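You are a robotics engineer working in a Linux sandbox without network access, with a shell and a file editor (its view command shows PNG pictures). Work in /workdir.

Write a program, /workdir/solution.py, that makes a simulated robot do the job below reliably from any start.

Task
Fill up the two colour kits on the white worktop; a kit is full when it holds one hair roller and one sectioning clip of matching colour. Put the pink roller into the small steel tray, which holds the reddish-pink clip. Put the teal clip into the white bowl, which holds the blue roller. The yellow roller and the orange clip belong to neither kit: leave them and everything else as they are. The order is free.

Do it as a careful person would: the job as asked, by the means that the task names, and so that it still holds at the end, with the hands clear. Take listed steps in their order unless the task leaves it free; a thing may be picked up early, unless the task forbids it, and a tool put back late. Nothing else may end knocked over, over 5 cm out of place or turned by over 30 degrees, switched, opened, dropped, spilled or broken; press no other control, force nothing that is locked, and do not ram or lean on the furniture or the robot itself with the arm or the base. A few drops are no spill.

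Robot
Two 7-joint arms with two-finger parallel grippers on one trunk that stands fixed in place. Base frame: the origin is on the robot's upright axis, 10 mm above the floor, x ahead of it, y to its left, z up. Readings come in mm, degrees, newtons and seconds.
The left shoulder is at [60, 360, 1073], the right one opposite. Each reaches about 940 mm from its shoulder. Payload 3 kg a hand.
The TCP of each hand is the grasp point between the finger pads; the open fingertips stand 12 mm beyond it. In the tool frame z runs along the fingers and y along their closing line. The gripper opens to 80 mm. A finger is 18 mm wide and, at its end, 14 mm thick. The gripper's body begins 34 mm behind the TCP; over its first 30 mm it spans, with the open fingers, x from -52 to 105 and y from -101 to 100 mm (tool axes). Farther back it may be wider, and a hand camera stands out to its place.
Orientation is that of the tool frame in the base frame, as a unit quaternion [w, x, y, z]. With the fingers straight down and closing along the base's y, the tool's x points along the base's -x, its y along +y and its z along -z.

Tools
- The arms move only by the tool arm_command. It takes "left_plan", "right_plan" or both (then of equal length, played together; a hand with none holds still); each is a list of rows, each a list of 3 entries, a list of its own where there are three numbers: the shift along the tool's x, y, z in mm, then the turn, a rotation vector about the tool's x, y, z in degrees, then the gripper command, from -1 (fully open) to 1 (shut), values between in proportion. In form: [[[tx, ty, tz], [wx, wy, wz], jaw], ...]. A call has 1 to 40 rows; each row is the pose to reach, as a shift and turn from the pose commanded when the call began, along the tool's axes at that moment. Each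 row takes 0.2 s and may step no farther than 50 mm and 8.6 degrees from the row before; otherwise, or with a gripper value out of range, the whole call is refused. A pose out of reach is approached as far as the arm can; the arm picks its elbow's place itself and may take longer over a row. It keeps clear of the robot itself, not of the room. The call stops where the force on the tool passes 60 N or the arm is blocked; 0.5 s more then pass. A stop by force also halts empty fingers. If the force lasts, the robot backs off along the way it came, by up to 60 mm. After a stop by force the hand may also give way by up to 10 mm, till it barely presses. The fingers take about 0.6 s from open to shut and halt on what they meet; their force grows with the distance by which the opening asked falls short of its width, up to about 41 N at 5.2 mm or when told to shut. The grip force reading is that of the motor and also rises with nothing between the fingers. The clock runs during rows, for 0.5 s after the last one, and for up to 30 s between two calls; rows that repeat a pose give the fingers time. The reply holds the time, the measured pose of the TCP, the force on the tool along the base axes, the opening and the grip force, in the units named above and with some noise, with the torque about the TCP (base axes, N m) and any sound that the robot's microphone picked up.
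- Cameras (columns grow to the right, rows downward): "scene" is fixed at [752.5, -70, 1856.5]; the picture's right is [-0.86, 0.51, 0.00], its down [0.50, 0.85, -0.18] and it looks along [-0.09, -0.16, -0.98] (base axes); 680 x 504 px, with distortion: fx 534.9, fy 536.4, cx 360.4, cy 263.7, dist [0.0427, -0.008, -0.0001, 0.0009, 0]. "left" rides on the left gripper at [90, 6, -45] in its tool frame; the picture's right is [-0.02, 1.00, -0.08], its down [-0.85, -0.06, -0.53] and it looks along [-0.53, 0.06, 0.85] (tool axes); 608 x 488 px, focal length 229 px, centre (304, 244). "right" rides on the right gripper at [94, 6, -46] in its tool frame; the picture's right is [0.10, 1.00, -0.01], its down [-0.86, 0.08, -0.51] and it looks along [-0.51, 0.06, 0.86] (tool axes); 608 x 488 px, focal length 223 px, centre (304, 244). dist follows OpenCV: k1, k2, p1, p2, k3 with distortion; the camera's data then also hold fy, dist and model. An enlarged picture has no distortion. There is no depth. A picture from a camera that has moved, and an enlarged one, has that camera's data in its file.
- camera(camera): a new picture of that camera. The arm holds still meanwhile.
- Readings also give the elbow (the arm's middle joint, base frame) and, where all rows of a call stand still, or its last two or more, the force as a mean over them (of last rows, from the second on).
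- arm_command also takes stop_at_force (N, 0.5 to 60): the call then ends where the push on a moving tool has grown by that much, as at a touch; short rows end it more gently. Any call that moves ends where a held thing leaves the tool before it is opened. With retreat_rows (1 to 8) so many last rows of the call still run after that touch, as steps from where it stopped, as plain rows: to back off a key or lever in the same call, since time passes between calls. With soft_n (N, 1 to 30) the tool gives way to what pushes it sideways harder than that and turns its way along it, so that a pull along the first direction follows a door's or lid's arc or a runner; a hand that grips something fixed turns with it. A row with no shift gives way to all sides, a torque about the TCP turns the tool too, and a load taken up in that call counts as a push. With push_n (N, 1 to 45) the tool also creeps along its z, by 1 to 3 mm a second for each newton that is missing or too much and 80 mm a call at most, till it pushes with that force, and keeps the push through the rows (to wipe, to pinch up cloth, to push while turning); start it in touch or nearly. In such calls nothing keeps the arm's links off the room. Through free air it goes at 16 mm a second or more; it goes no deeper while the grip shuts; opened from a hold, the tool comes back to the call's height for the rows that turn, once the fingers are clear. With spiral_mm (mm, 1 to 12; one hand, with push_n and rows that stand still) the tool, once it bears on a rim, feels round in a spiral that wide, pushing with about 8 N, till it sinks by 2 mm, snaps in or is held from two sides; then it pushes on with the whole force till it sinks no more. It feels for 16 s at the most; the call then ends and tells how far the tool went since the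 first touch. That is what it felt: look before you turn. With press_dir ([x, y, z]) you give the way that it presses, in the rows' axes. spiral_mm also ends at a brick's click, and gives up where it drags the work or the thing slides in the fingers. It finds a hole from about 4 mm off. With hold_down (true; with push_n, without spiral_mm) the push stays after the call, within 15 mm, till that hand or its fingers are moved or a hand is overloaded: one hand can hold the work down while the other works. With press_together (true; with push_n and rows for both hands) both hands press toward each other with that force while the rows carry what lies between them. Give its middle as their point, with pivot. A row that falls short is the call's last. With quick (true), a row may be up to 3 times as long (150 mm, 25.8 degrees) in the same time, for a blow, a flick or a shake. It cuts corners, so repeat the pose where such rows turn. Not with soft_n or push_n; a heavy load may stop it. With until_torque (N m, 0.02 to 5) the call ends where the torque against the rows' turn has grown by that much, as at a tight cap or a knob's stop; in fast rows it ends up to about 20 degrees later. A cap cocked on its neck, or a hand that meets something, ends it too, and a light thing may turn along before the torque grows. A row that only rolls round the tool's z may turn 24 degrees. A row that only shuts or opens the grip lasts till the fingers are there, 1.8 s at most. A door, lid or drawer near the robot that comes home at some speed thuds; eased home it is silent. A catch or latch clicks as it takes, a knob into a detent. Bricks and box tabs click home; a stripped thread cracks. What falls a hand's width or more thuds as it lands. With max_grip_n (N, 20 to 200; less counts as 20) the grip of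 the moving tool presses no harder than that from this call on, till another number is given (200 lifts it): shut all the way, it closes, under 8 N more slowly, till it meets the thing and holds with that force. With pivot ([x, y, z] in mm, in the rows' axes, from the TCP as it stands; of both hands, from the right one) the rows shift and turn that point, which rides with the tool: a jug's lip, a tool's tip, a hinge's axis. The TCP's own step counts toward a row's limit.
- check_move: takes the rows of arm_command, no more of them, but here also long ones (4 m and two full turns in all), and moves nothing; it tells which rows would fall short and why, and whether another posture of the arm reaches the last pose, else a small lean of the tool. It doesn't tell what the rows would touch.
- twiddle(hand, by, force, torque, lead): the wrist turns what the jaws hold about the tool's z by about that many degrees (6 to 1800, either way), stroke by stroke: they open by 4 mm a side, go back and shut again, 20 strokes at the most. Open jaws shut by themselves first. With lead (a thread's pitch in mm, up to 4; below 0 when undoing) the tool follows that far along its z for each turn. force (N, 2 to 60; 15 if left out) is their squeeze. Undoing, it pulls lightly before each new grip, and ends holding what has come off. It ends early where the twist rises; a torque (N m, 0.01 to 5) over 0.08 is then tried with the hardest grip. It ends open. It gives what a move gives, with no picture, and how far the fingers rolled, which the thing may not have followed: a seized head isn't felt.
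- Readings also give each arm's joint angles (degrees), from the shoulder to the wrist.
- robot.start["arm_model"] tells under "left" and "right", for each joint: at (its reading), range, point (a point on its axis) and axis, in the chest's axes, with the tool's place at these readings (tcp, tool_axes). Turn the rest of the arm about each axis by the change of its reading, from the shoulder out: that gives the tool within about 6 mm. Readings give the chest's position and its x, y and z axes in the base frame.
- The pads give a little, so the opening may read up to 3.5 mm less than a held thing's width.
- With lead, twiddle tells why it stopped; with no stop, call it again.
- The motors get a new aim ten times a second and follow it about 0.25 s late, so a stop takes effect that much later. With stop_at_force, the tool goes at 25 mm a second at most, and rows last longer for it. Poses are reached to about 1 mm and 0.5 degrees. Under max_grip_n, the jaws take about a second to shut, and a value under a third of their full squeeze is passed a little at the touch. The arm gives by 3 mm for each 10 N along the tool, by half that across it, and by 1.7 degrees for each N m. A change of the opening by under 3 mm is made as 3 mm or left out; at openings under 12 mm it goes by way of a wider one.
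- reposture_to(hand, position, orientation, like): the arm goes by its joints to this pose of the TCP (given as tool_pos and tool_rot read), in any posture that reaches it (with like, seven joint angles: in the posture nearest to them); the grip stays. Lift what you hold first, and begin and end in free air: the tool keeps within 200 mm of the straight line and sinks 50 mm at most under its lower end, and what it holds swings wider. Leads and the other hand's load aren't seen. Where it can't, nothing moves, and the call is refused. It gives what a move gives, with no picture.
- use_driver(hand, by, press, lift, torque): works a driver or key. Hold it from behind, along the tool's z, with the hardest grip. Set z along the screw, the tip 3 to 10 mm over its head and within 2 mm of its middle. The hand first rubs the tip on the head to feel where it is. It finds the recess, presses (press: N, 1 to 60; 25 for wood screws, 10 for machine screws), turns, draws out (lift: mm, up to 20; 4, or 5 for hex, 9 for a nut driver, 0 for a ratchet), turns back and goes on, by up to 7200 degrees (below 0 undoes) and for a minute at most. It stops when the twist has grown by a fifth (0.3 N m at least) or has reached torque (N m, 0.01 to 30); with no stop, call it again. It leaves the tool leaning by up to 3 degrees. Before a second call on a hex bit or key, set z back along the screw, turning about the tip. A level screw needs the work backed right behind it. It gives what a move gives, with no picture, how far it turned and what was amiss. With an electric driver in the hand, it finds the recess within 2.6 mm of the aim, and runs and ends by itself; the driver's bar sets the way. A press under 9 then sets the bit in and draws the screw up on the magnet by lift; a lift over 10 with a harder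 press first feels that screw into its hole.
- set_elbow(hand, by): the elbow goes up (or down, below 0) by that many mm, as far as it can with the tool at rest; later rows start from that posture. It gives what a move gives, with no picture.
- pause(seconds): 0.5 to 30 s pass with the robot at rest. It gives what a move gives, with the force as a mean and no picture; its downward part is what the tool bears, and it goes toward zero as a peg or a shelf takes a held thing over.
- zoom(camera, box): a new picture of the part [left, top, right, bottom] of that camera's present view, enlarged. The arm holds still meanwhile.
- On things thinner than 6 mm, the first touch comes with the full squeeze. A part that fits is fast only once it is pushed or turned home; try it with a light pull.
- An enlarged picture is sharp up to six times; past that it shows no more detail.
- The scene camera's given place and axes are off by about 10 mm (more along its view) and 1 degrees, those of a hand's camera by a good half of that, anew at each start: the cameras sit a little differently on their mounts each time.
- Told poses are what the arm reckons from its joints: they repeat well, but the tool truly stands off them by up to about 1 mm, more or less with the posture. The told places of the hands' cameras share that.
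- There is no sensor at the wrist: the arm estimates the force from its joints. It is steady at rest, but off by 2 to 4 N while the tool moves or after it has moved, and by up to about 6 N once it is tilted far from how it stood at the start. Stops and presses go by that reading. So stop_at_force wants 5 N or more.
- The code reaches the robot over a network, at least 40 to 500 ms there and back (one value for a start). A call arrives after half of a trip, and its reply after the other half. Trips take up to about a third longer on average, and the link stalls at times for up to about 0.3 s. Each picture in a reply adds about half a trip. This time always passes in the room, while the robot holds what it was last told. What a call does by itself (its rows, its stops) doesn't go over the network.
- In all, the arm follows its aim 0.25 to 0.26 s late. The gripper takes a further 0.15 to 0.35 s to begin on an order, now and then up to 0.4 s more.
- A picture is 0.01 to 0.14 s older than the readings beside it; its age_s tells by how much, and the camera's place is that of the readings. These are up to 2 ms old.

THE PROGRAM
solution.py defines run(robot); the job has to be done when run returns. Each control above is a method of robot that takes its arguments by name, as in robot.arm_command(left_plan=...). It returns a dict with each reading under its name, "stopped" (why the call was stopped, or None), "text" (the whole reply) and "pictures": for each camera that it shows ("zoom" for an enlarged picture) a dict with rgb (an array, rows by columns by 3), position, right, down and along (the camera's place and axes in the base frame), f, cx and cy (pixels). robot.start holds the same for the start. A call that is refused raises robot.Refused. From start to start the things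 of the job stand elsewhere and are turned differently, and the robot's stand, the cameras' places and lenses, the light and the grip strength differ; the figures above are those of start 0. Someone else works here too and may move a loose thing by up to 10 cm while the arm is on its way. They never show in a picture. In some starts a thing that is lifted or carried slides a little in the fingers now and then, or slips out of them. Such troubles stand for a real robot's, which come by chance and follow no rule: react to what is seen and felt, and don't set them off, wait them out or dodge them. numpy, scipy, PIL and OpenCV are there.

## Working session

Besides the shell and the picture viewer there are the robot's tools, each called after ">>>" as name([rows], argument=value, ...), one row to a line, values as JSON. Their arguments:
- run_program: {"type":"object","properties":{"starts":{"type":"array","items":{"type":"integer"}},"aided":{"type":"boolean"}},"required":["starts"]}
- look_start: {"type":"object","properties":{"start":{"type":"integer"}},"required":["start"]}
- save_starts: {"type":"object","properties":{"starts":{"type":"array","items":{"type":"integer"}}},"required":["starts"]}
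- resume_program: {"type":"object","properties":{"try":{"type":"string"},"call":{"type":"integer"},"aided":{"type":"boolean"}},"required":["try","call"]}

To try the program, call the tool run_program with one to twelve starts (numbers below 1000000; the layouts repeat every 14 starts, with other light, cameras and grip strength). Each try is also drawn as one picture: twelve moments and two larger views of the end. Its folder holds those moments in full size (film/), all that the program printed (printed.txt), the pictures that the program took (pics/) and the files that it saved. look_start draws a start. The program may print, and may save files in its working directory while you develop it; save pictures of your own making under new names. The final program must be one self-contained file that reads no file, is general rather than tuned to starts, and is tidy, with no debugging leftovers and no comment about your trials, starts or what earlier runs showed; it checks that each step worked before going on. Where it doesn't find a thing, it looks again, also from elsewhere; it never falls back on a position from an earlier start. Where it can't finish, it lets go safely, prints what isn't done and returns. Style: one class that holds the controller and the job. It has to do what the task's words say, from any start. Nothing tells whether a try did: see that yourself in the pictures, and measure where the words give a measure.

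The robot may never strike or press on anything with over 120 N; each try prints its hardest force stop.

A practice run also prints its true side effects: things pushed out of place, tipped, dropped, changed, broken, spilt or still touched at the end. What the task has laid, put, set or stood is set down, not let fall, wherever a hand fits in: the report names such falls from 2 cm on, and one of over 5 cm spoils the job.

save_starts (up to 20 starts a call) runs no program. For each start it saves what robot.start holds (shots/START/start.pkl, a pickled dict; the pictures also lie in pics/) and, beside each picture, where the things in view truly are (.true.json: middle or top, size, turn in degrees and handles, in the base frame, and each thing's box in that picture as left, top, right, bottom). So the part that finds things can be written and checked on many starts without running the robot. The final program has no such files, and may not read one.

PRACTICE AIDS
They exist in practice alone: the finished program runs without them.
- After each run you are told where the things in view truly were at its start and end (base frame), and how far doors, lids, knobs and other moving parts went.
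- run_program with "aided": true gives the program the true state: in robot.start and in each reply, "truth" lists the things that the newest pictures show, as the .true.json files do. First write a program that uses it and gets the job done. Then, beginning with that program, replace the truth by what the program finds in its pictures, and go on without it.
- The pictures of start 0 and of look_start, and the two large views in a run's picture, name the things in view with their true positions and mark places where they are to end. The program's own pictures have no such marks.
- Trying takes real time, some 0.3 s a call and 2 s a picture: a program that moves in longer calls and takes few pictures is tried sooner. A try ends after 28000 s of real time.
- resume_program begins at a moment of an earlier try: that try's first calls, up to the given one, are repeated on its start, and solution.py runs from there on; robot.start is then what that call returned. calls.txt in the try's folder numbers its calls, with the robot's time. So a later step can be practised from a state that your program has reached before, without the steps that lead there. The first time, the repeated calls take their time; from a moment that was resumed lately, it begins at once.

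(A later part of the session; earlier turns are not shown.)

```bash
cd /workdir && sed -n 320,800p dev/core.py
```

```text
    raster = (point - middle * step * (across + down), step * across, step * down, (2 * middle + 1,) * 2)
    colour = resampled(view, mask, *raster)
    strongest = cv2.dilate(blurred(colour, 1.5 / step), np.ones((int(36 / step),) * 2, np.uint8))
    inside = (colour > np.maximum(kind.faintest * strongest, 0.025)).astype(np.uint8)
    inside = cv2.morphologyEx(inside, cv2.MORPH_CLOSE, np.ones((2 * int(2 / step) + 1,) * 2, np.uint8))
    for contour in cv2.findContours(inside, cv2.RETR_LIST, cv2.CHAIN_APPROX_SIMPLE)[0]:
        if cv2.contourArea(contour) * step ** 2 < 900:
            cv2.drawContours(inside, [contour], 0, 1, cv2.FILLED)
    gap = cv2.distanceTransform(1 - inside, cv2.DIST_L2, 5) - cv2.distanceTransform(inside, cv2.DIST_L2, 5)
    gap = blurred(np.clip((gap - 0.5 * np.sign(gap)) * step, -30, 30), 1)
    pose = view.pose.copy()
    pose[:3, :3] = np.c_[across, down, along]
    small = view._replace(pose=pose, focal=distance / step, centre=np.full(2, middle),
                          seen=resampled(view, view.seen, *raster))
    return small, inside, gap


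def sampled(image, pixels):
    return map_coordinates(image, pixels.T[::-1], order=1, mode="nearest")


def silhouette(view, shape, pose):
    """The shape's area in the view, the seen points of its outline, and what share of it they are."""
    area = np.zeros(view.seen.shape, np.uint8)
    for part in shape.parts:
        fill_hull(area, project(view, carried(pose, np.vstack(part))), 1)
    pixels = project(view, carried(pose, shape.skin))
    depth = sampled(cv2.distanceTransform(area, cv2.DIST_L2, 3), pixels)
    outer = np.flatnonzero(depth < 1.6)
    outer = outer[np.argsort(depth[outer])]
    outer = outer[np.unique(pixels[outer] // 5 @ (1, 10000), return_index=True)[1]]
    seen = sampled(view.seen, pixels[outer]) > 0.9
    return area, shape.skin[outer[seen]], seen.sum() / max(len(seen), 1)


def fit(kind, views, start, freedom, masks=None):
    """Move a shape from a starting pose till its outline lies on the edge of its colour in the views.

    The columns of freedom are the motions allowed (shift, turn), each as large as is to be expected.
    """
    masks = masks or [colour_mask(view, kind) for view in views]
    shots = [close_up(view, mask, start[:3, 3], kind) for view, mask in zip(views, masks)
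             if unit(start[:3, 3] - view.pose[:3, 3]) @ view.pose[:3, 2] > 0.3]
    shots = [shot for shot in shots if shot[0].seen.any()]

    def pose_at(x):
        return nudged(start, *np.split(freedom @ x, 2))

    def misses(x, outlines):
        pose = pose_at(x)
        return np.concatenate([x] + [sampled(gap, project(view, carried(pose, outline)))
                                     for (view, _, gap), outline in zip(shots, outlines)])

    x = np.zeros(freedom.shape[1])
    for scale in (3, 1.5, 0.7):
        outlines = [silhouette(view, kind.shape, pose_at(x))[1] for view, _, _ in shots]
        for _ in range(6):
            miss = misses(x, outlines)
            slope = np.array([(misses(x + 0.02 * e, outlines) - miss) / 0.02 for e in np.eye(len(x))])
            weight = 1 / (1 + (miss / scale) ** 2)
            weight[:len(x)] = 1
            x -= np.linalg.solve(slope * weight @ slope.T, slope * weight @ miss)
    pose, total, weight = pose_at(x), 0, 0
    for view, inside, gap in shots:
        area, outline, share = silhouette(view, kind.shape, pose)
        if len(outline):
            cover = (area * view.seen * inside).sum() / max((area * view.seen).sum(), 1)
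            total += share * cover * np.mean(np.abs(sampled(gap, project(view, carried(pose, outline)))) < 1.8)
            weight += share
    return Match(pose, total / max(weight, 0.2), weight)


def find(kind, views, table):
    """Search the worktop for a coloured thing: the views vote on where it is, the best spots are fitted."""
    grid, shape = grid_over(WORK_MIDDLE, WORK_HALF, 3), kind.shape
    levels = table + np.arange(kind.heights[0] - 18, kind.heights[1] + 24, grid.step)
    masks = [colour_mask(view, kind) for view in views]
    layers = [np.dstack([blurred(np.minimum(mask / 0.12, 1), 1) * view.seen, view.seen]) for view, mask in zip(views, masks)]
    sums = np.array([sum(levelled(view, layer, grid, z) for view, layer in zip(views, layers)) for z in levels])
    votes = (sums[..., 0] / (sums[..., 1] + 0.5)) ** 2
    cells = np.argwhere(votes > 0.15)
    cells = cells[cells.sum(axis=1) % 2 == 0]
    spots = np.c_[grid.origin + cells[:, 1:] * grid.step, levels[cells[:, 0]]]
    spots = spots[(spots[:, 2] >= table + kind.heights[0]) & (spots[:, 2] <= table + kind.heights[1])]

    def vote(offsets):
        points = spots[:, None] + offsets
        level = np.clip(np.rint((points[..., 2] - levels[0]) / grid.step).astype(int), 0, len(levels) - 1)
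        return votes[(level, *cells_of(grid, points))].mean(axis=1)

    spots = spots[np.argsort(2 * vote(circle(36, 0, 12)) - vote(circle(3, 0, 4)))[:3000]]
    scores = np.array([vote(carried(stance, shape.core)) - vote(carried(stance, shape.shell))
                       for stance in shape.stances])
    best = Match(None, 0, 0)
    for _ in range(6):
        if not scores.size or scores.max() < 0.05 or best.score > 0.7:
            break
        stance, spot = np.unravel_index(scores.argmax(), scores.shape)
        match = fit(kind, views, frame(spots[spot]) @ shape.stances[stance], np.diag([4, 4, 3, 8, 8, 8]), masks)
        match = match._replace(score=match.score * match.weight / (match.weight + 0.5))
        best = max(best, match, key=lambda m: m.score)
        alike = shape.stances[:, :3, 0] @ shape.stances[stance, :3, 0] > 0.9
        distances = length(spots - spots[spot])
        scores[np.ix_(alike, distances < 20)] = 0
        scores[:, distances < 60] *= 0.8
    return best


def edge_field(views, grid, z):
    """Where the views agree on an edge at height z, as a complex number of twice its normal's angle."""
    total, count = 0, 0
    for view in views:
        flat = levelled(view, view.grey, grid, z)
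        seen = cv2.erode(levelled(view, view.seen, grid, z), np.ones((5, 5), np.uint8))
        slope = (cv2.Sobel(flat, -1, 0, 1) + 1j * cv2.Sobel(flat, -1, 1, 0)) / (8 * grid.step)
        power = np.abs(slope) ** 2
        total = total + seen * slope ** 2 / (0.5 * power + blurred(power, 3 / grid.step) + 0.006 ** 2)
        count = count + seen
    return total / (count + 0.5), count


def rim_points(loop):
    """Evenly spaced points of a closed outline, and the factors that pick its edges from an edge field."""
    closed = np.vstack([loop, loop[:1]]) @ (1, 1j, 0)
    way = np.r_[0, np.cumsum(np.abs(np.diff(closed)))]
    points = np.interp(np.linspace(0, way[-1], 160, endpoint=False), way, closed)
    return points, -np.exp(-2j * np.angle(np.roll(points, 1) - np.roll(points, -1)))


def fit_rims(rims, views, start):
    """Slide and turn a vessel on the worktop till its rims lie on edges in the views."""
    grid = grid_over(start[:2, 3], 90, 0.8)
    fields = [(*edge_field(views, grid, start[2, 3] + rim[0, 2]), *rim_points(rim)) for rim in rims]

    def match_at(x):
        pose = nudged(start, (x[0], x[1], 0), (0, 0, x[2]))
        spin, scores, weights = pose[0, 0] + 1j * pose[1, 0], [], []
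        for field, count, points, factors in fields:
            cells = (points * spin + (pose[:2, 3] - grid.origin) @ (1, 1j)) / grid.step
            pixels = np.c_[cells.imag, cells.real]
            scores.append((sampled(field, pixels) * factors / spin ** 2).real)
            weights.append(sampled(count, pixels))
        return Match(pose, np.mean(scores) / max(np.minimum(weights, 1).mean(), 0.2), np.mean(weights))

    x = max(product(range(-3, 4), range(-3, 4), (-3, -1.5, 0, 1.5, 3)), key=lambda x: match_at(x).score)
    simplex = x + 0.7 * np.vstack([np.zeros(3), np.eye(3)])
    return match_at(minimize(lambda x: -match_at(x).score, x, method="Nelder-Mead",
                             options={"initial_simplex": simplex, "xatol": 0.05}).x)


def find_rims(rims, views, table, yaws=(0,), taken=()):
    """Search the worktop for a vessel with these rims, away from the poses that others have taken."""
    grid, half = grid_over(WORK_MIDDLE, WORK_HALF, 2), 36
    scores = np.zeros((len(yaws), *grid.size))
    for rim in rims:
        field = edge_field(views, grid, table + rim[0, 2])[0]
        points, factors = rim_points(rim)
        for score, spin in zip(scores, np.exp(1j * np.radians(yaws))):
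            cells = points * spin / grid.step + half * (1 + 1j)
            kernel = np.zeros((2 * half + 1,) * 2, complex)
            np.add.at(kernel, (np.rint(cells.real).astype(int), np.rint(cells.imag).astype(int)), factors / spin ** 2)
            score += cv2.filter2D(field.real, -1, kernel.real, borderType=cv2.BORDER_CONSTANT)
            score -= cv2.filter2D(field.imag, -1, kernel.imag, borderType=cv2.BORDER_CONSTANT)
    spots = grid.origin + np.moveaxis(np.indices(grid.size), 0, -1) * grid.step
    for pose in taken:
        scores[:, length(spots - pose[:2, 3]) < 95] = 0
    yaw, row, column = np.unravel_index(scores.argmax(), scores.shape)
    return fit_rims(rims, views, frame(np.r_[spots[row, column], table], (0, 0, yaws[yaw])))


def brightness(views, bowl):
    """How much lighter than its surroundings a bowl's inside looks, as a logarithm."""
    contrasts = []
    for view in views:
        inner, outer = (project(view, carried(bowl, ring)) for ring in (circle(50, 60), circle(130, 0)))
        inner, outer = inner[sampled(view.seen, inner) > 0.9], outer[sampled(view.seen, outer) > 0.9]
        if len(inner) and len(outer):
            contrasts.append(np.median(sampled(view.grey, inner)) - np.median(sampled(view.grey, outer)))
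    return np.median(contrasts or [0])


def find_all(views, table):
    """The poses of all the known things that the views show."""
    things, bowls = {}, []
    tray = find_rims(RIMS[TRAY], views, table, range(0, 180, 4))
    if tray.score > 0.42:
        things[TRAY] = tray.pose
    for _ in range(2):
        bowl = find_rims(RIMS[BOWL], views, table, taken=bowls)
        bowls.append(bowl.pose)
        if bowl.score > 0.28:
            things.setdefault(BOWL if brightness(views, bowl.pose) > -0.6 else "black bowl", bowl.pose)
    clear = unobstructed(views, things, WALLS)
    for name, kind in KINDS.items():
        match = find(kind, unobstructed(clear, things, KITS[name][1:]) if name in KITS else clear, table)
        if match.score > 0.25:
            things[name] = settled(name, match.pose, table) if name in KITS else match.pose
    if "bottle cap" in things:
        things["bottle"] = frame(np.r_[things["bottle cap"][:2, 3], table])
    jug = find_rims(RIMS["jug"], views, table, taken=things.values())
    if jug.score > 0.16:
        things["jug"] = jug.pose
    return things


# ---------------------------------------------------------------- the hand

def finger_parts(opening):
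    return [[oblong(-w, w, s * opening / 2, s * (opening / 2 + thick), z)
             for w, thick, z in ((9, 14, 12), (10.5, 26, -26), (10.5, 26, -34))] for s in (-1, 1)]


PALM = [oblong(-20, 20, -101, 101, -34), oblong(-30, 30, -104, 104, -100)]
BACK_BOX = [oblong(-52, -20, -25, 25, z) for z in (-34, -80)]
CAMERA_BOX = [oblong(76, 106, -14, 26, -34), oblong(72, 120, -14, 26, -58), oblong(30, 110, -14, 26, -85)]
WRIST = [circle(90, -105), circle(140, -165)]
BODY_PARTS = [PALM, BACK_BOX, CAMERA_BOX, WRIST]
BODY_SOLIDS = [skin_of([part], 14) for part in BODY_PARTS[:3]] + [skin_of([WRIST], 30)]
BODY_POINTS = np.vstack(BODY_SOLIDS)
JOINT_BALL = np.vstack([circle(65, -75, 8), circle(100, 0, 12), circle(65, 75, 8)])
SIDES = {"right": -1, "left": 1}
DOWN = frame(turn=(0, 180, 0))
OPEN, SHUT = 80, 0
NO_CHOICE = Choice(np.inf, None, None)

# Places of the right hand as x, y, z, lean about x, lean about y, yaw; the left hand mirrors them.
REST = (400, -430, 1180, 11, -16, 35)
LOOKOUTS = ((590, -230, 1170, 0, -12, 10), (620, -90, 1140, 0, 8, -25), (640, -120, 1170, -10, -10, 90),
            (650, -60, 1150, 0, -32, 180), (600, -200, 1130, 0, -28, 135))


def tool_pose(place):
    return frame(place[:3], (place[3], place[4], 0)) @ frame(turn=(0, 0, place[5])) @ DOWN


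def mirrored(hand, place):
    flip = -SIDES[hand]
    return tool_pose(np.multiply(place, (1, flip, 1, flip, 1, flip)))


def way_up(pose):
    """Straight up, as far as that keeps a thing midway between the fingers."""
    return unit(UP - pose[2, 1] * pose[:3, 1])


def over(values, limit):
    return np.maximum(values - limit, 0)


def posture(shoulder, side, poses):
    """For tool poses: the wrist's place, its bend, and how far its roll is from mid-range."""
    along = poses[..., :3, 2]
    wrist = flange = poses[..., :3, 3] - 207 * along
    for _ in range(3):
        reach = wrist - shoulder
        span = length(reach)
        fold = np.arccos(np.clip((393 ** 2 + span ** 2 - 327 ** 2) / (2 * 393 * span), -1, 1))
        pitch = (np.arcsin(reach[..., 2] / span) - fold - np.radians(12))[..., None]
        forearm = unit(reach * (1, 1, 0)) * np.cos(pitch) + UP * np.sin(pitch)
        inline = np.sum(forearm * along, axis=-1)
        back = unit(inline[..., None] * along - forearm)
        wrist = flange + 88 * back
    roll = side * np.arctan2(np.sum(back * poses[..., :3, 1], axis=-1), np.sum(back * poses[..., :3, 0], axis=-1))
    return wrist, np.degrees(np.arccos(np.clip(inline, -1, 1))), np.abs((np.degrees(roll) + 225) % 360 - 180)


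def strain(shoulder, side, poses):
    """How awkward each tool pose is for the arm; infinite where it is out of reach."""
    wrist, bend, roll = posture(shoulder, side, poses)
    span = length(wrist - shoulder)
    lean = np.degrees(np.arccos(np.clip(-poses[..., 2, 2], -1, 1)))
    cost = ((lean / 45) ** 2 + (over(span, 670) / 25) ** 2 + (over(roll, 130) / 20) ** 2
            + (over(25, bend) / 10) ** 2)
    return np.where((lean < 44) & (span > 330) & (span < 704) & (roll < 155) & (bend > 10), cost, np.inf)


# ---------------------------------------------------------------- planning

def relief_of(things, table):
    """Height maps of the things: a tight one for the fingers, a widened one for the hand's body."""
    grid = grid_over(WORK_MIDDLE, np.add(WORK_HALF, 120), 1)
    heights = np.full(grid.size, table, np.float32)
    for name, pose in things.items():
        points = carried(pose, SKINS[name])
        np.maximum.at(heights, cells_of(grid, points), points[:, 2])
    tight = cv2.morphologyEx(heights, cv2.MORPH_CLOSE, np.ones((3, 3), np.uint8))
    tight = cv2.dilate(tight, cv2.getStructuringElement(cv2.MORPH_CROSS, (3, 3)))
    wide = cv2.dilate(tight, cv2.getStructuringElement(cv2.MORPH_ELLIPSE, (13, 13)))
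    for _ in range(12):
        wide = np.maximum(wide, cv2.dilate(wide, cv2.getStructuringElement(cv2.MORPH_ELLIPSE, (5, 5))) - 4)
    return Relief(grid, tight, wide)


def headroom(grid, heights, poses, points):
    """For each pose, the least height of its points over a height map."""
    points = carried(poses, points)
    return (points[..., 2] - heights[cells_of(grid, points)]).min(axis=-1)


@lru_cache(maxsize=None)
def finger_points(opening):
    return skin_of(finger_parts(opening), 4)


def crowding(relief, poses):
    """How near the hand's body comes to anything; infinite where it would touch."""
    room = headroom(relief.grid, relief.wide, poses, BODY_POINTS)
    return np.where(room > 3, 4 * (over(18, room) / 15) ** 2 + over(50, room) / 100, np.inf)


def cheapest(costs, judge, opening):
    """The best of many poses. They are judged in batches, in the order of what they cost so far."""
    order, best = np.argsort(costs), NO_CHOICE
    for first in range(0, np.isfinite(costs).sum(), 40):
        batch = order[first:first + 40]
        if costs[batch[0]] >= best.cost:
            break
        extra, poses = judge(batch)
        k = np.argmin(costs[batch] + extra)
        best = min(best, Choice(costs[batch[k]] + extra[k], poses[k], opening), key=lambda c: c.cost)
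    return best


def raised(poses, lifts):
    poses = poses.copy()
    poses[..., 2, 3] += lifts
    return poses


def grips_on(name):
    """Ways to hold the thing: the tool's pose in the thing's axes, the width held, and a cost."""
    def grip(place, lift, spin, tilt):
        return frame((place, 0, lift), (0, 0, spin)) @ frame(turn=(0, tilt, 0)) @ DOWN

    if name == ROLLER:
        across = [(grip(place, 5, 0, tilt), 26, abs(place) / 100)
                  for place in (-19, 0, 19) for tilt in range(-70, 71, 5) if place * tilt > 0 or abs(tilt) < 45]
        return across + [(grip(0, 4, 90, 0), 63, 6)]
    grips = []
    for place, spin, tilt in product((-32, -16, -4, 7), (0, 180), range(-40, 41, 10)):
        lift = np.dot((12, 9), (np.cos(np.radians(tilt)), abs(np.sin(np.radians(tilt))))) - 5
        grips.append((grip(place, lift, spin, tilt), 12, (place / 20) ** 2))
    return grips


@lru_cache(maxsize=None)
def twins_of(name):
    """Turns that leave the thing nearly the same to the fingers, and what each costs."""
    if name == ROLLER:
        twins = [(frame(turn=(spin, 0, 0)) @ frame(turn=(0, 0, flip)), 0)
                 for spin in range(0, 360, 5) for flip in (0, 180)]
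    else:
        twins = [(frame(turn=(face + spin, 0, 0)), (spin / 10) ** 2)
                 for face in range(0, 360, 90) for spin in range(-15, 16, 5)]
    return tuple(np.array(column) for column in zip(*twins))


def choose_grasp(arm, relief, name, pose, grip, width):
    """The best tool pose for taking the thing with this grip. Closing at a skew turns it straight."""
    twins, twin_costs = twins_of(name)
    best = NO_CHOICE
    for skew in (0, 20, -20, 38, -38, 55, -55):
        opening = round((width + 14) / np.cos(np.radians(skew)) + 18 * abs(np.tan(np.radians(skew))))
        if opening > OPEN or best.cost < abs(skew) / 6:
            break
        tools = nudged(pose, turn=(0, 0, skew)) @ twins @ grip
        slant = np.abs(tools[:, 2, 1])
        costs = np.where(slant < 0.45, strain(*arm, tools) + twin_costs + abs(skew) / 6 + 30 * slant ** 2, np.inf)

        def judge(batch):
            fingers = finger_points(opening)
            lifts = over(1.2, headroom(relief.grid, relief.tight, tools[batch], fingers))
            poses = raised(tools[batch], lifts)
            close = headroom(relief.grid, relief.wide, poses, fingers) < 0
            return np.where(lifts < 5, crowding(relief, poses) + (lifts / 2.5) ** 2 + close, np.inf), poses

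        best = min(best, cheapest(costs, judge, opening), key=lambda c: c.cost)
    return best


def beds_for(name, things, relief):
    """Poses in which the thing may be lowered into its vessel, resting on what is there, and their costs."""
    vessel, skin = things[KITS[name][0]], SKINS[name][::3]
    beds, costs = [], []
    if name == ROLLER:
        for side in (-1, 1):
            lanes = np.array([vessel @ frame((x, side * y, 0)) for x in range(-13, 14, 2) for y in range(24)])
            rests = sum(-headroom(relief.grid, relief.tight, lanes, skin * (1, k, k)) for k in (1, 1.15, 1.3)) / 3
            for slope in range(-35, 36, 5):
                beds.append(lanes[rests.argmin()] @ frame(turn=(0, slope, 0)))
                costs.append(over(rests.min(), 18) / 3)
    else:
        mate = things.get(KITS[name][1], vessel)
        for yaw, slope in product(range(0, 360, 15), (-10, 0, 10, 20)):
            bed = frame(vessel[:3, 3], (0, 0, yaw)) @ frame((-1.5 - 0.15 * slope, 0, 0), (0, slope, 0))
            beds.append(bed)
            costs.append(5 * (bed[:3, 0] @ mate[:3, 0]) ** 4 + ((slope - 7) / 15) ** 2)
    beds = np.array(beds)
    return raised(beds, 1 - headroom(relief.grid, relief.tight, beds, skin)), np.array(costs)


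def choose_release(arm, relief, name, beds, grip, width):
    """The best tool pose for letting the thing go: as low as the opened fingers allow."""
    (beds, bed_costs), (twins, twin_costs) = beds, twins_of(name)
    opening = round(min(max(width + 8, 22), OPEN))
    tools = (beds[:, None] @ (twins @ grip)).reshape(-1, 4, 4)
    heights = np.repeat(beds[:, 2, 3] - beds[:, 2, 3].min(), len(twins))
    costs = (bed_costs[:, None] + twin_costs).ravel() + heights / 5
    upright = tools[:, 2, 2] < -0.7
    tools, costs = tools[upright], costs[upright]

    def judge(batch):
        lifts = over(1.5, headroom(relief.grid, relief.tight, tools[batch], finger_points(opening)))
        lifts = np.maximum(lifts, over(6, headroom(relief.grid, relief.wide, tools[batch], BODY_POINTS)))
        poses = raised(tools[batch], lifts)
        return np.where(lifts < 28, crowding(relief, poses) + lifts / 4 + (over(lifts, 12) / 3) ** 2, np.inf), poses

    return cheapest(costs + strain(*arm, tools), judge, opening)


def settled(name, pose, table):
    """The pose set exactly on the worktop, if the thing seems to lie or stand on it."""
    axis = pose[:3, 0]
    if name == ROLLER:
        aim = np.sign(axis[2]) * UP if abs(axis[2]) > 0.7 else unit(axis * (1, 1, 0))
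    else:
        axis = pose[:3, 2]
        aim = np.sign(axis[2]) * UP
    level = nudged(pose, turn=np.degrees(np.cross(axis, aim)))
    gap = carried(level, SKINS[name])[:, 2].min() - table
    flat = axis @ aim > 0.98 and abs(level[2, 0] - pose[2, 0]) < 0.06
    return raised(level, -gap) if flat and gap < 4 else pose


def pinched(grip):
    """The grip as it is once the closing fingers have pushed the thing straight and to their middle."""
    held = np.linalg.inv(grip)
    axis = held[:3, 0]
    aim = unit(axis * ((0, 1, 0) if abs(axis[1]) > 0.9 else (1, 0, 1)))
    turn = unit(np.cross(axis, aim)) * np.degrees(np.arccos(min(axis @ aim, 1)))
    pinch = held[:3, 3] - (held[:3, 3] @ axis) * axis
    return np.linalg.inv(frame(pinch * (1, 0, 1), turn) @ frame(-pinch) @ held)


def lies_in(name, pose, vessel):
    """Whether the thing's middle is well within its vessel's rim and its foot well below it."""
    local = np.linalg.inv(vessel) @ pose
    foot = carried(local, SKINS[name])[:, 2].min()
    if name == ROLLER:
        return abs(local[0, 3]) < 42 and abs(local[1, 3]) < 30 and foot < 13
    return length(local[:2, 3]) < 45 and foot < 48


# ---------------------------------------------------------------- the robot and the job

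class KitFiller:
    """Drives the robot through the job. A step that goes amiss raises RuntimeError and is tried anew."""

    def __init__(self, robot):
        self.robot = robot
        self.readings = robot.start
        self.lenses = robot.start["pictures"]
        chest = np.array(robot.start["chest position"])
        self.arms = {hand: (chest + robot.start["arm_model"][hand]["point"][0], side)
                     for hand, side in SIDES.items()}
        self.brackets = {hand: np.linalg.inv(self.tool(hand)) @ camera_pose(self.lenses[hand]) for hand in SIDES}
        self.mounts = {camera: np.eye(4) for camera in self.lenses}
        self.openings = dict.fromkeys(SIDES, OPEN)
        self.table = None
        self.things = {}
        self.relief = None
        self.load = None

    # Moving

    def tool(self, hand):
        pose = frame(self.readings[hand + "_tool_pos"])
        pose[:3, :3] = Rotation.from_quat(np.roll(self.readings[hand + "_tool_rot"], -1)).as_matrix()
        return pose

    def width(self, hand):
```

View /workdir/start0/pics/000_scene.png

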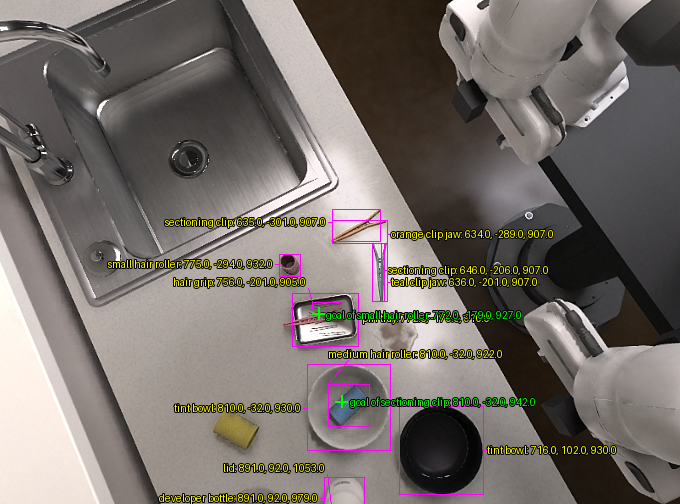

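```bash
cd /workdir && cut -c1-230 runs/008_start11/notes.txt | head -120
```

```text
   2.0   #1 right 7 rows -> [ 399.2 -430.1 1179.5   11.1  -16.2   35.2] w 80.0 g 0.1 F [3.6, 0.5, 1.6] q [ -4 -48 -11 148   6  66 -50]  
   5.1   #2 left 12 rows -> [ 399.6  429.8 1179.8  -11.1  -16.   -35.1] w 80.0 g 0.1 F [-0.7, -0.5, -1.3] q [ 10 -52 -22 148  -5  66 -40]  
   8.1   #7 right 8 rows -> [ 589.7 -230.8 1170.3   -0.2  -12.1    9.8] w 80.0 g 0.1 F [2.0, 0.0, 1.1] q [ -4 -10  18 118   0  60   4]  
  10.2   #9 right 7 rows -> [ 620.1  -89.6 1139.7    0.3    8.4  -25. ] w 80.0 g 0.0 F [-1.2, -0.8, 1.3] q [ 4 18 24 85 -3 86 53]  
  14.5   #11 right 18 rows -> [ 639.8 -120.3 1171.   -10.1  -10.2   90.2] w 80.0 g 0.0 F [-0.3, -0.3, 1.3] q [ -2  10  31  94 -20  74 -57]  
  18.3   #13 right 15 rows -> [ 650.1  -60.1 1149.9   -0.4  -32.   179.8] w 80.0 g 0.0 F [0.5, -0.3, 1.0] q [  -5    6   35  110  -30   40 -132]  
  20.6   #15 right 8 rows -> [ 601.1 -200.  1129.1    0.5  -28.1  135.1] w 80.0 g 0.0 F [0.8, 3.3, -0.1] q [ -14  -13   31  132   -2   32 -116]  
  24.5   #17 right 16 rows -> [ 399.4 -429.8 1180.8   11.   -16.    34.8] w 80.0 g 0.1 F [0.6, 1.2, -1.1] q [-31 -48   8 147  24  72 -65]  
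  26.8   #19 left 8 rows -> [ 590.4  229.9 1168.8    0.   -11.8   -9.9] w 80.0 g 0.0 F [0.6, -0.7, 1.1] q [ 14 -10   1 118  -3  60   6]  
  28.9   #21 left 7 rows -> [ 620.6   90.1 1140.7    0.3    7.8   25.1] w 80.0 g 0.0 F [0.4, -1.3, 0.5] q [19 16  6 85  1 86 50]  
  33.2   #23 left 18 rows -> [ 639.9  120.9 1170.5   10.   -10.   -90. ] w 80.0 g 0.1 F [-0.9, -2.1, 0.8] q [ 14   9  14  94 -16  73 -59]  
  37.0   #25 left 15 rows -> [ 649.7   60.  1149.1   -0.2  -32.2 -180. ] w 80.0 g 0.1 F [-0.5, -0.9, 2.1] q [  12    5   18  111  -26   39 -134]  
  39.3   #27 left 8 rows -> [ 600.3  199.3 1130.8   -0.1  -28.  -135.2] w 80.0 g 0.1 F [1.0, -0.2, -0.2] q [   6  -11   11  132  -11   33 -110]  
  43.2   #29 left 16 rows -> [ 398.9  429.  1180.4  -11.1  -16.1  -34.8] w 80.0 g 0.1 F [1.4, -0.5, 1.5] q [-14 -48  -4 148  13  68 -56]  
  43.2 calibrate 903.4067059884951 (7.2s)
  43.2 find pink roller [ 663.7 -403.2  935.2] yaw 127.4 pitch -88.2 zup -0.02 score 0.84 w 9.2 | err [ 0.7 -2.2  0.2] true yaw -86.0 tilt 90 (1.1s)
  43.2 find teal clip [ 640.4 -186.6  911.6] yaw 168.3 pitch 0.3 zup 1.00 score 0.72 w 12.8 | err [-0.8 -0.3  1.6] true yaw 168.0 tilt 1 (1.7s)
  43.2 find pink clip [ 720.8 -273.7  924.6] yaw -177.2 pitch -11.4 zup 0.97 score 0.68 w 12.9 | err [ 0.  -1.5  0.6] true yaw -178.0 tilt 11 (2.1s)
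  43.2 find orange clip [ 564.5 -340.8  910.8] yaw 174.5 pitch -0.8 zup 1.00 score 0.86 w 10.2 | err [-0.1 -0.6  0.8] true yaw 174.0 tilt 1 (1.5s)
  43.2 find blue roller [ 748.  -106.4  926.2] yaw 5.2 pitch 0.0 zup 1.00 score 0.65 w 15.0 | err [ 85.  294.6  -8.8] true yaw -86.0 tilt 90 (1.1s)
  43.2 find yellow roller [ 914.3 -249.4  925.4] yaw 161.3 pitch -2.4 zup 1.00 score 0.76 w 11.8 | err [251.3 151.6  -9.6] true yaw -86.0 tilt 90 (0.7s)
  43.2 find bottle cap [ 807.6   39.5 1054.7] yaw -4.4 pitch -84.6 zup 0.09 score 0.81 w 10.2  (0.8s)
  43.2 find_rims steel tray [ 701.4 -271.   903.4] yaw 1.4 pitch 0.0 zup 1.00 score 0.80 w 12.4 | err [ 0.4 -2.  -9.6] true yaw -179.0 tilt 0 (0.9s)
  43.2 find_rims white bowl [664.4  51.2 903.4] yaw -3.1 pitch 0.0 zup 1.00 score 0.63 w 13.2 | err [-82.6 157.2 -29.6] true yaw -175.0 tilt 0 (0.2s)
  43.2 find_rims white bowl [ 748.8 -106.4  903.4] yaw 0.5 pitch 0.0 zup 1.00 score 0.65 w 14.6 | err [  1.8  -0.4 -29.6] true yaw -175.0 tilt 0 (0.2s)
  43.2 find_rims jug [982.3  64.1 903.4] yaw -1.6 pitch 0.0 zup 1.00 score 0.24 w 8.9  (0.3s)
  43.2 > plan pink roller
  43.2 plan right cost 0.7 [ 659.6 -406.1  953.9   17.6  -24.3   36. ] 40 (0.4s)
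  64.2   #30 right 9 rows -> [ 659.4 -407.  1008.4   17.2  -24.2   35.8] w 80.0 g 0.0 F [-1.2, -0.4, 0.0] q [-23   6  17 127  38  29 -73]  
  64.2 fit pink roller [ 663.5 -401.3  934.9] yaw 128.9 pitch -90.0 zup -0.00 score 0.90 w 2.6 | err [ 0.5 -0.3 -0.1] true yaw -86.0 tilt 90 (0.0s)
  66.3   #34 right 5 rows -> [ 659.6 -404.   988.8   18.4  -24.    37.7] w 56.0 g 0.1 F [0.6, 0.4, 2.8] q [-23   8  18 127  41  28 -78]  
  66.3 fit pink roller [ 660.3 -403.2  934.9] yaw 128.4 pitch -90.0 zup -0.00 score 0.93 w 1.0 | err [-2.7 -2.2 -0.1] true yaw -86.0 tilt 90 (0.0s)
  66.3 > lower right [ 659.5 -404.4  953.9   18.3  -23.8   37.5]
  69.2   #36 right 11 rows -> [ 659.7 -404.6  954.2   18.7  -23.7   37.4] w 40.1 g 0.1 F [2.3, 1.1, 1.8] q [-24  12  18 128  44  25 -81]  
  69.2 fit pink roller [ 660.2 -403.2  934.9] yaw 128.3 pitch -90.0 zup -0.00 score 0.99 w 0.5 | err [-2.8 -2.2 -0.1] true yaw -86.0 tilt 90 (0.0s)
  71.8   #38 right 4 rows -> [ 659.7 -404.6  954.2   18.6  -23.7   37.5] w 27.6 g 17.3 F [2.3, 1.2, 1.9] q [-24  12  18 128  44  25 -81]  
  73.7   #39 right 7 rows -> [ 659.6 -404.5  999.1   18.6  -23.7   37.5] w 27.6 g 16.8 F [0.0, 0.0, -2.7] q [-23   8  17 127  40  30 -76]  
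  73.7 fit pink roller [ 663.6 -401.5  979.4] yaw -92.9 pitch -89.3 zup -0.00 score 0.91 w 1.5 | err [-0.4  0.5 -0.6] true yaw -49.0 tilt 90 (0.0s)
  73.7 > put pink roller
  79.1   #43 right 21 rows -> [ 698.5 -251.   997.9    5.8  -34.5  173.9] w 27.6 g 17.2 F [0.2, -0.9, -1.3] q [  -6   13   14  128  -18    5 -150]  
  79.1 fit pink roller [ 714.  -249.5  984.9] yaw 2.2 pitch -23.1 zup -0.66 score 0.78 w 1.3 | err [-0.   0.5 -0.1] true yaw -179.0 tilt 123 (0.1s)
  79.1 fit_rims steel tray [ 702.2 -271.4  903.4] yaw 2.7 pitch 0.0 zup 1.00 score 0.44 w 1.8 | err [ 1.2 -2.4 -9.6] true yaw -179.0 tilt 0 (0.0s)
  81.3   #47 right 5 rows -> [ 697.7 -250.6  970.1    2.5  -37.7  176. ] w 27.6 g 16.4 F [2.7, 0.7, -0.5] q [  12   17   -7  127  -38   -2 -132]  
  81.3 > lower right [ 697.8 -250.5  945.4    3.   -37.6  176.2]
  83.7   #48 right 9 rows -> [ 697.3 -250.6  945.2    3.2  -37.2  176.3] w 27.6 g 17.1 F [-0.2, 0.8, 1.4] q [  14   20  -10  127  -40   -5 -130]  
  85.2   #49 right 4 rows -> [ 697.3 -250.7  945.3    3.2  -37.2  176.3] w 35.5 g 0.2 F [-0.2, 0.7, 1.4] q [  14   20  -10  127  -40   -5 -130]  
  87.4   #50 right 8 rows -> [ 696.6 -252.2 1006.4    3.2  -37.2  176.3] w 35.5 g 0.1 F [1.4, 2.5, -2.4] q [   0   12    6  128  -31    3 -140]  
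  87.4 > inspect pink roller right
  89.1   #51 right 3 rows -> [ 672.3 -256.1 1047.6    3.3  -37.5  176.2] w 80.0 g 0.1 F [2.9, 1.9, 0.0] q [  -5    4   13  132  -20    6 -150]  
  90.5   #53 right 3 rows -> [ 647.3 -259.7 1089.     3.3  -37.5  176.2] w 80.0 g 0.0 F [0.9, 1.4, -1.1] q [  -5   -4   14  136   -8   11 -159]  
  95.6   #55 right 22 rows -> [ 399.9 -429.9 1180.7   10.8  -15.9   34.7] w 80.0 g 0.1 F [2.0, 1.5, -0.6] q [-29 -48   7 147  23  71 -64]  
  95.6 find pink roller [ 710.  -247.   929.3] yaw 1.0 pitch 1.7 zup 1.00 score 0.51 w 3.0 | err [0.  1.  7.3] true yaw -178.0 tilt 143 (0.4s)
  95.6 find pink clip [ 719.7 -272.8  926. ] yaw -177.5 pitch -9.6 zup 0.98 score 0.67 w 3.0 | err [-1.1 -0.6  2. ] true yaw -178.0 tilt 11 (1.2s)
  95.6 > plan teal clip
  95.6 plan right cost 1.1 [ 633.5 -185.2  918.3   -2.    -9.8  -11.7] 26 (1.7s)
 102.1   #57 right 11 rows -> [ 634.2 -183.4  973.7   -1.8   -9.9  -11.5] w 80.0 g 0.0 F [-0.4, 1.6, 0.1] q [-33  19  53 120 -30  43  50]  
 102.1 fit teal clip [ 676.5 -192.7  909.9] yaw 170.9 pitch 0.0 zup 1.00 score 0.07 w 2.0 | err [-59.8   2.6  -0.1] true yaw -173.0 tilt 1 (0.0s)
 102.1 > recover
 104.0   #61 right 4 rows -> [ 634.2 -183.8  973.8   -1.9  -10.   -11.5] w 80.0 g 0.1 F [-0.3, 1.5, 0.0] q [-34  19  53 120 -30  43  50]  
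 105.8   #62 right 6 rows -> [ 633.3 -184.1 1033.8   -1.8  -10.   -11.5] w 80.0 g 0.0 F [-0.6, 0.4, -2.1] q [-37  12  58 118 -21  49  43]  
 108.5   #63 right 11 rows -> [ 400.2 -429.1 1181.1   11.2  -16.    34.8] w 80.0 g 0.1 F [2.4, 1.0, -0.9] q [-30 -48   8 147  24  71 -65]  
 111.3   #68 right 8 rows -> [ 590.5 -229.7 1168.5   -0.2  -11.8   10.1] w 80.0 g 0.0 F [0.4, 0.1, 0.3] q [-41 -16  50 118  11  61  -4]  
 113.6   #70 right 7 rows -> [ 619.4  -90.5 1139.7   -0.2    7.8  -24.9] w 80.0 g 0.0 F [-2.0, -0.3, 1.1] q [-22  26  59  85 -18  87  62]  
 117.9   #72 right 18 rows -> [ 640.6 -120.4 1169.7   -9.7   -9.7   90. ] w 80.0 g 0.0 F [0.0, 2.4, -0.2] q [-37  28  79  92 -42  83 -44]  
 121.7   #74 right 15 rows -> [ 649.6  -59.8 1150.1   -0.2  -32.4  179.8] w 80.0 g 0.0 F [1.8, -0.5, 0.0] q [ -45   37   92  107  -69   62 -113]  
 124.0   #76 right 8 rows -> [ 600.2 -200.3 1130.7   -0.2  -27.8  135.1] w 80.0 g 0.1 F [0.2, 1.6, 0.2] q [-81  41 111 126 -64  58 -77]  
 127.9   #78 right 16 rows -> [ 400.5 -430.4 1179.3   11.1  -16.    35.2] w 80.0 g 0.1 F [0.3, 0.7, -0.5] q [-134   72  138  146  -36   79  -12]  
 130.2   #80 left 8 rows -> [ 589.6  230.  1168.7    0.5  -11.9  -10. ] w 80.0 g 0.1 F [1.4, -0.9, 0.6] q [-18 -11  31 118   3  60   1]  
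 132.4   #82 left 7 rows -> [ 619.6   90.  1140.6   -0.2    7.9   25.1] w 80.0 g 0.0 F [2.2, -0.9, 0.9] q [-6 19 37 86 -7 86 56]  
 136.7   #84 left 18 rows -> [ 640.5  120.  1169.8   10.2   -9.8  -90.1] w 80.0 g 0.1 F [0.7, -0.5, 0.0] q [-17  13  49  93 -24  76 -54]  
 140.4   #86 left 15 rows -> [ 650.    60.2 1150.5   -0.2  -32.3 -180. ] w 80.0 g 0.0 F [0.5, 0.3, 0.6] q [ -27    8   59  110  -35   41 -129]  
 142.7   #88 left 8 rows -> [ 599.9  199.8 1130.4   -0.1  -27.9 -134.8] w 80.0 g 0.0 F [0.7, 0.6, 0.9] q [ -32  -17   48  132    8   33 -123]  
 146.7   #90 left 16 rows -> [ 400.7  430.3 1180.7  -10.6  -16.1  -35. ] w 80.0 g 0.0 F [0.9, -1.2, 0.0] q [-43 -50  17 146  32  75 -72]  
 146.7 find pink roller [ 710.2 -246.4  930. ] yaw 0.8 pitch -2.4 zup 1.00 score 0.43 w 13.0 | err [0.2 1.6 8. ] true yaw -178.0 tilt 143 (1.4s)
 146.7 find teal clip [ 736.2 -195.7  911. ] yaw -172.9 pitch 1.7 zup 1.00 score 0.43 w 13.7 | err [-0.  -0.4  1. ] true yaw -173.0 tilt 1 (2.0s)
 146.7 find pink clip [ 720.4 -275.8  924.1] yaw -174.3 pitch -12.2 zup 0.96 score 0.42 w 12.8 | err [-0.4 -3.6  0.1] true yaw -178.0 tilt 11 (1.9s)
 146.7 find orange clip [ 564.8 -340.8  910.7] yaw 174.5 pitch -0.8 zup 1.00 score 0.83 w 10.1 | err [ 0.2 -0.6  0.7] true yaw 174.0 tilt 1 (1.5s)
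 146.7 find blue roller [ 748.1 -106.5  926.1] yaw -174.8 pitch -0.0 zup 0.99 score 0.66 w 15.0 | err [ 38.1 141.5   4.1] true yaw -178.0 tilt 143 (1.0s)
 146.7 find yellow roller [ 914.4 -249.2  925.3] yaw 160.8 pitch -2.6 zup 1.00 score 0.76 w 11.9 | err [204.4  -1.2   3.3] true yaw -178.0 tilt 143 (0.6s)
 146.7 find bottle cap [ 808.    39.5 1054.3] yaw -9.7 pitch -83.6 zup 0.11 score 0.81 w 10.1  (0.7s)
 146.7 find_rims steel tray [ 701.5 -271.2  903.4] yaw 1.2 pitch 0.0 zup 1.00 score 0.79 w 12.4 | err [ 0.5 -2.2 -9.6] true yaw -179.0 tilt 0 (0.9s)
 146.7 find_rims white bowl [664.9  51.6 903.4] yaw -0.1 pitch 0.0 zup 1.00 score 0.64 w 13.2 | err [-82.1 157.6 -29.6] true yaw -175.0 tilt 0 (0.2s)
 146.7 find_rims white bowl [ 749.  -106.3  903.4] yaw 0.5 pitch 0.0 zup 1.00 score 0.67 w 14.5 | err [  2.   -0.3 -29.6] true yaw -175.0 tilt 0 (0.2s)
 146.7 find_rims jug [982.8  63.5 903.4] yaw -3.1 pitch 0.0 zup 1.00 score 0.24 w 8.8  (0.3s)
 146.7 > plan teal clip
 146.7 !  plan no clear way to take the teal clip and set it down
 146.7 > recover
 161.3   #95 right 8 rows -> [ 589.8 -229.2 1169.9   -0.1  -11.9   10. ] w 80.0 g 0.0 F [1.1, 1.7, 1.3] q [-107   17  128  118  -20   63   18]  
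 163.4   #97 right 7 rows -> [ 620.6  -91.  1140.6   -0.1    8.   -25.1] w 80.0 g 0.1 F [1.1, -0.5, 0.2] q [-112  -25  126   84   22   89   38]  
 167.8   #99 right 18 rows -> [ 640.4 -120.  1170.1   -9.6  -10.1   90. ] w 80.0 g 0.0 F [-0.8, 1.1, -1.1] q [-113  -12  135   95   -4   71  -66]  
 171.5   #101 right 15 rows -> [ 650.   -60.4 1149.3   -0.   -31.9  179.9] w 80.0 g 0.1 F [0.5, -0.3, 0.1] q [-106   -6  134  111  -17   37 -140]  
 173.8   #103 right 8 rows -> [ 600.3 -200.4 1131.    -0.1  -27.9  134.9] w 80.0 g 0.0 F [3.2, 1.0, -1.0] q [-118   15  137  130  -31   38  -96]  
 177.7   #105 right 16 rows -> [ 399.3 -430.2 1180.    10.9  -16.    35.1] w 80.0 g 0.1 F [1.1, 0.6, 0.6] q [-140   67  140  146  -31   75  -17]  
 180.1   #107 left 8 rows -> [ 589.7  229.7 1170.7   -0.5  -11.9  -10. ] w 80.0 g 0.1 F [0.6, -1.0, 0.5] q [-62 -29  65 117  28  66 -16]  
 182.2   #109 left 7 rows -> [ 620.    90.1 1139.3    0.3    7.7   24.9] w 80.0 g 0.0 F [1.0, -0.9, 0.0] q [-101  -37  104   84   36   94   29]  
 186.5   #111 left 18 rows -> [ 640.4  119.9 1170.5    9.9   -9.9  -90. ] w 80.0 g 0.0 F [1.3, -0.6, 0.3] q [-95 -20 111  94   6  72 -73]  
 190.2   #113 left 15 rows -> [ 649.3   61.  1149.5    0.1  -31.9 -180.1] w 80.0 g 0.0 F [-1.5, 0.4, 3.5] q [ -95   -8  122  112  -14   37 -142]  
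 192.6   #115 left 8 rows -> [ 599.8  199.1 1130.3    0.1  -28.  -134.9] w 80.0 g 0.0 F [0.7, 0.7, 0.0] q [-104   20  125  129  -40   41  -90]  
 196.5   #117 left 16 rows -> [ 400.3  430.1 1179.3  -11.4  -16.   -35. ] w 80.0 g 0.1 F [0.4, -0.4, -1.4] q [-141   66  140  146  -30   74  -17]  
 196.5 find pink roller [ 709.7 -246.2  930.4] yaw 1.7 pitch -0.8 zup 1.00 score 0.44 w 13.0 | err [-0.3  1.8  8.4] true yaw -178.0 tilt 143 (1.3s)
 196.5 find teal clip [ 736.2 -195.6  910.8] yaw -172.9 pitch 2.1 zup 1.00 score 0.45 w 13.8 | err [-0.1 -0.4  0.8] true yaw -173.0 tilt 1 (1.8s)
 196.5 find pink clip [ 720.  -275.   925.1] yaw -175.7 pitch -11.0 zup 0.97 score 0.47 w 12.9 | err [-0.8 -2.8  1.1] true yaw -178.0 tilt 11 (1.9s)
 196.5 find orange clip [ 564.7 -340.9  910.7] yaw 174.5 pitch -0.9 zup 1.00 score 0.85 w 10.1 | err [ 0.1 -0.7  0.7] true yaw 174.0 tilt 1 (1.4s)
 196.5 find blue roller [ 747.9 -106.5  926.3] yaw -175.0 pitch 0.1 zup 0.99 score 0.66 w 15.0 | err [ 37.9 141.5   4.3] true yaw -178.0 tilt 143 (1.0s)
 196.5 find yellow roller [ 914.2 -249.4  925.4] yaw 161.0 pitch -2.4 zup 1.00 score 0.77 w 11.7 | err [204.2  -1.4   3.4] true yaw -178.0 tilt 143 (0.6s)
 196.5 find bottle cap [ 807.8   39.5 1054.6] yaw -1.7 pitch -84.9 zup 0.09 score 0.81 w 10.2  (0.7s)
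 196.5 find_rims steel tray [ 701.4 -271.2  903.4] yaw 1.2 pitch 0.0 zup 1.00 score 0.83 w 12.4 | err [ 0.4 -2.2 -9.6] true yaw -179.0 tilt 0 (0.9s)
 196.5 find_rims white bowl [664.2  51.  903.4] yaw -2.8 pitch 0.0 zup 1.00 score 0.63 w 13.2 | err [-82.8 157.  -29.6] true yaw -175.0 tilt 0 (0.2s)
 196.5 find_rims white bowl [ 748.9 -106.4  903.4] yaw 0.4 pitch 0.0 zup 1.00 score 0.63 w 14.6 | err [  1.9  -0.4 -29.6] true yaw -175.0 tilt 0 (0.2s)
 196.5 find_rims jug [982.5  63.9 903.4] yaw -3.1 pitch 0.0 zup 1.00 score 0.25 w 8.9  (0.3s)
 196.5 > plan teal clip
 196.5 !  plan no clear way to take the teal clip and set it down
 196.5 > recover
 211.7   #122 right 8 rows -> [ 590.  -230.9 1169.3   -0.1  -11.9   10.1] w 80.0 g 0.1 F [-0.8, 2.8, 0.5] q [-120   14  138  118  -15   61   14]  
 213.8   #124 right 7 rows -> [ 619.8  -89.8 1140.3    0.1    8.   -25.1] w 80.0 g 0.1 F [0.4, 1.5, 0.5] q [-120  -21  138   85   16   87   41]  
 218.8   #126 right 18 rows -> [ 640.5 -119.3 1171.1  -10.    -9.8   89.8] w 80.0 g 0.2 F [-1.0, 1.0, 0.0] q [-114  -12  136   94   -5   72  -66]  
 222.6   #128 right 15 rows -> [ 649.   -60.  1149.4    0.1  -32.2  180.5] w 80.0 g 0.0 F [1.2, -0.3, 0.0] q [-108   -6  136  112  -18   37 -140]  
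 224.9   #130 right 8 rows -> [ 599.6 -199.4 1129.7   -0.1  -27.9  134.8] w 80.0 g 0.0 F [1.0, 0.4, -0.7] q [-118   15  137  130  -32   38  -95]  
 228.8   #132 right 16 rows -> [ 400.4 -430.6 1179.3   11.3  -15.9   35. ] w 80.0 g 0.0 F [1.1, 1.0, 1.2] q [-140   67  140  146  -31   75  -17]  
 231.1   #134 left 8 rows -> [ 589.5  229.6 1168.1    0.   -11.9   -9.9] w 80.0 g 0.0 F [0.7, -0.1, 0.0] q [-121   13  139  118  -14   61   14]  
```

```bash
cd /workdir && cat dev/x_stick.py; ls runs/008_start11 runs/008_start11/film; cat runs/008_start11/printed.txt
```

```text
def run(robot):
    np.set_printoptions(precision=1, suppress=True)
    k = KitFiller(robot); h = "left"; rng = np.random.default_rng(1); out = open('notes.txt', 'w')
    for x in SIDES: k.rest(x)
    k.travel(h, tool_pose((585, -30, 1000, 0, 0, -20)))
    def clip():
        T = robot.camera(camera=h)['truth']
        j = next(t for t in T if t['name'] == 'teal clip jaw')
        c = min((t for t in T if t['name'] == 'sectioning clip'), key=lambda t: length(np.subtract(t['centre'], j['centre'])))
        return frame((np.array(c['centre']) + j['centre']) / 2, (0, 0, c['yaw'])), c['tilt']
    P, _ = clip(); z0 = P[2, 3]; P0 = P.copy()
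    k.set_fingers(h, 26)
    for place, spin, tilt, dz in TRIALS(rng):
        lift = np.dot((12, 9), (np.cos(np.radians(tilt)), abs(np.sin(np.radians(tilt))))) - 5 + dz
        G = P @ frame((place, 0, lift), (0, 0, spin)) @ frame(turn=(0, tilt, 0)) @ DOWN
        k.openings[h] = 26
        k.go(h, [raised(G, 16), G], 8)
        k.set_fingers(h, 0); w = k.width(h)
        G0, G = G, P0 @ np.linalg.inv(P) @ G
        k.follow(h, k.line(h, G0, raised(G0, 12), 4) + k.line(h, raised(G0, 12), raised(G, 12), 10) + [raised(G, 12)] * 3 + [raised(G, 8), raised(G, 5), raised(G, 5)])
        k.set_fingers(h, 22)
        Q, t = clip(); log = [place, spin, tilt, dz, 'w', w]
        for m in ['regrip', 'regrip', 'regrip', 'hard', 'press', 'press']:
            if Q[2, 3] < z0 + 1.6: break
            T = k.tool(h); log += ['STUCK', t, m]
            if m == 'regrip': k.set_fingers(h, 0); k.set_fingers(h, 22)
            elif m == 'hard':
                robot.arm_command(left_plan=[[[0, 0, 0], [0, 0, 0], j] for j in (1, 1, 1, .45, .45, .45)], max_grip_n=200)
            elif m == 'press': k.follow(h, [T @ frame(turn=(0, a, 0)) for a in (5, 10, 5, 0, -5, -10, -5, 0)])
            else:
                e = np.array([0, 0, -1.] if m == 'shake' else [0, 1., 0])
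                k.readings = robot.arm_command(left_plan=[[(e * a).tolist(), [0, 0, 0], .45] for a in (20, 0, 20, 0, 0)], quick=True)
            Q, t = clip()
        print(*log, file=out, flush=True)
        k.go(h, [raised(G, 16)], 8)
        P = Q; P[2, 3] = z0
runs/008_start11:
calls.txt
film
film.png
log.pkl
notes.txt
pics
printed.txt
solution.py

runs/008_start11/film:
00_0s.png
01_18s.png
02_39s.png
03_79s.png
04_96s.png
05_118s.png
06_137s.png
07_168s.png
08_208s.png
09_259s.png
10_309s.png
11_347s.png
Looking again: the teal clip is no longer where it was.
Looking again: no clear way to take the teal clip and set it down.
Looking again: no clear way to take the teal clip and set it down.
Looking again: no clear way to take the teal clip and set it down.
Looking again: no clear way to take the teal clip and set it down.
Not done: the pink roller is not in the steel tray.
Not done: the teal clip is not in the white bowl.
```

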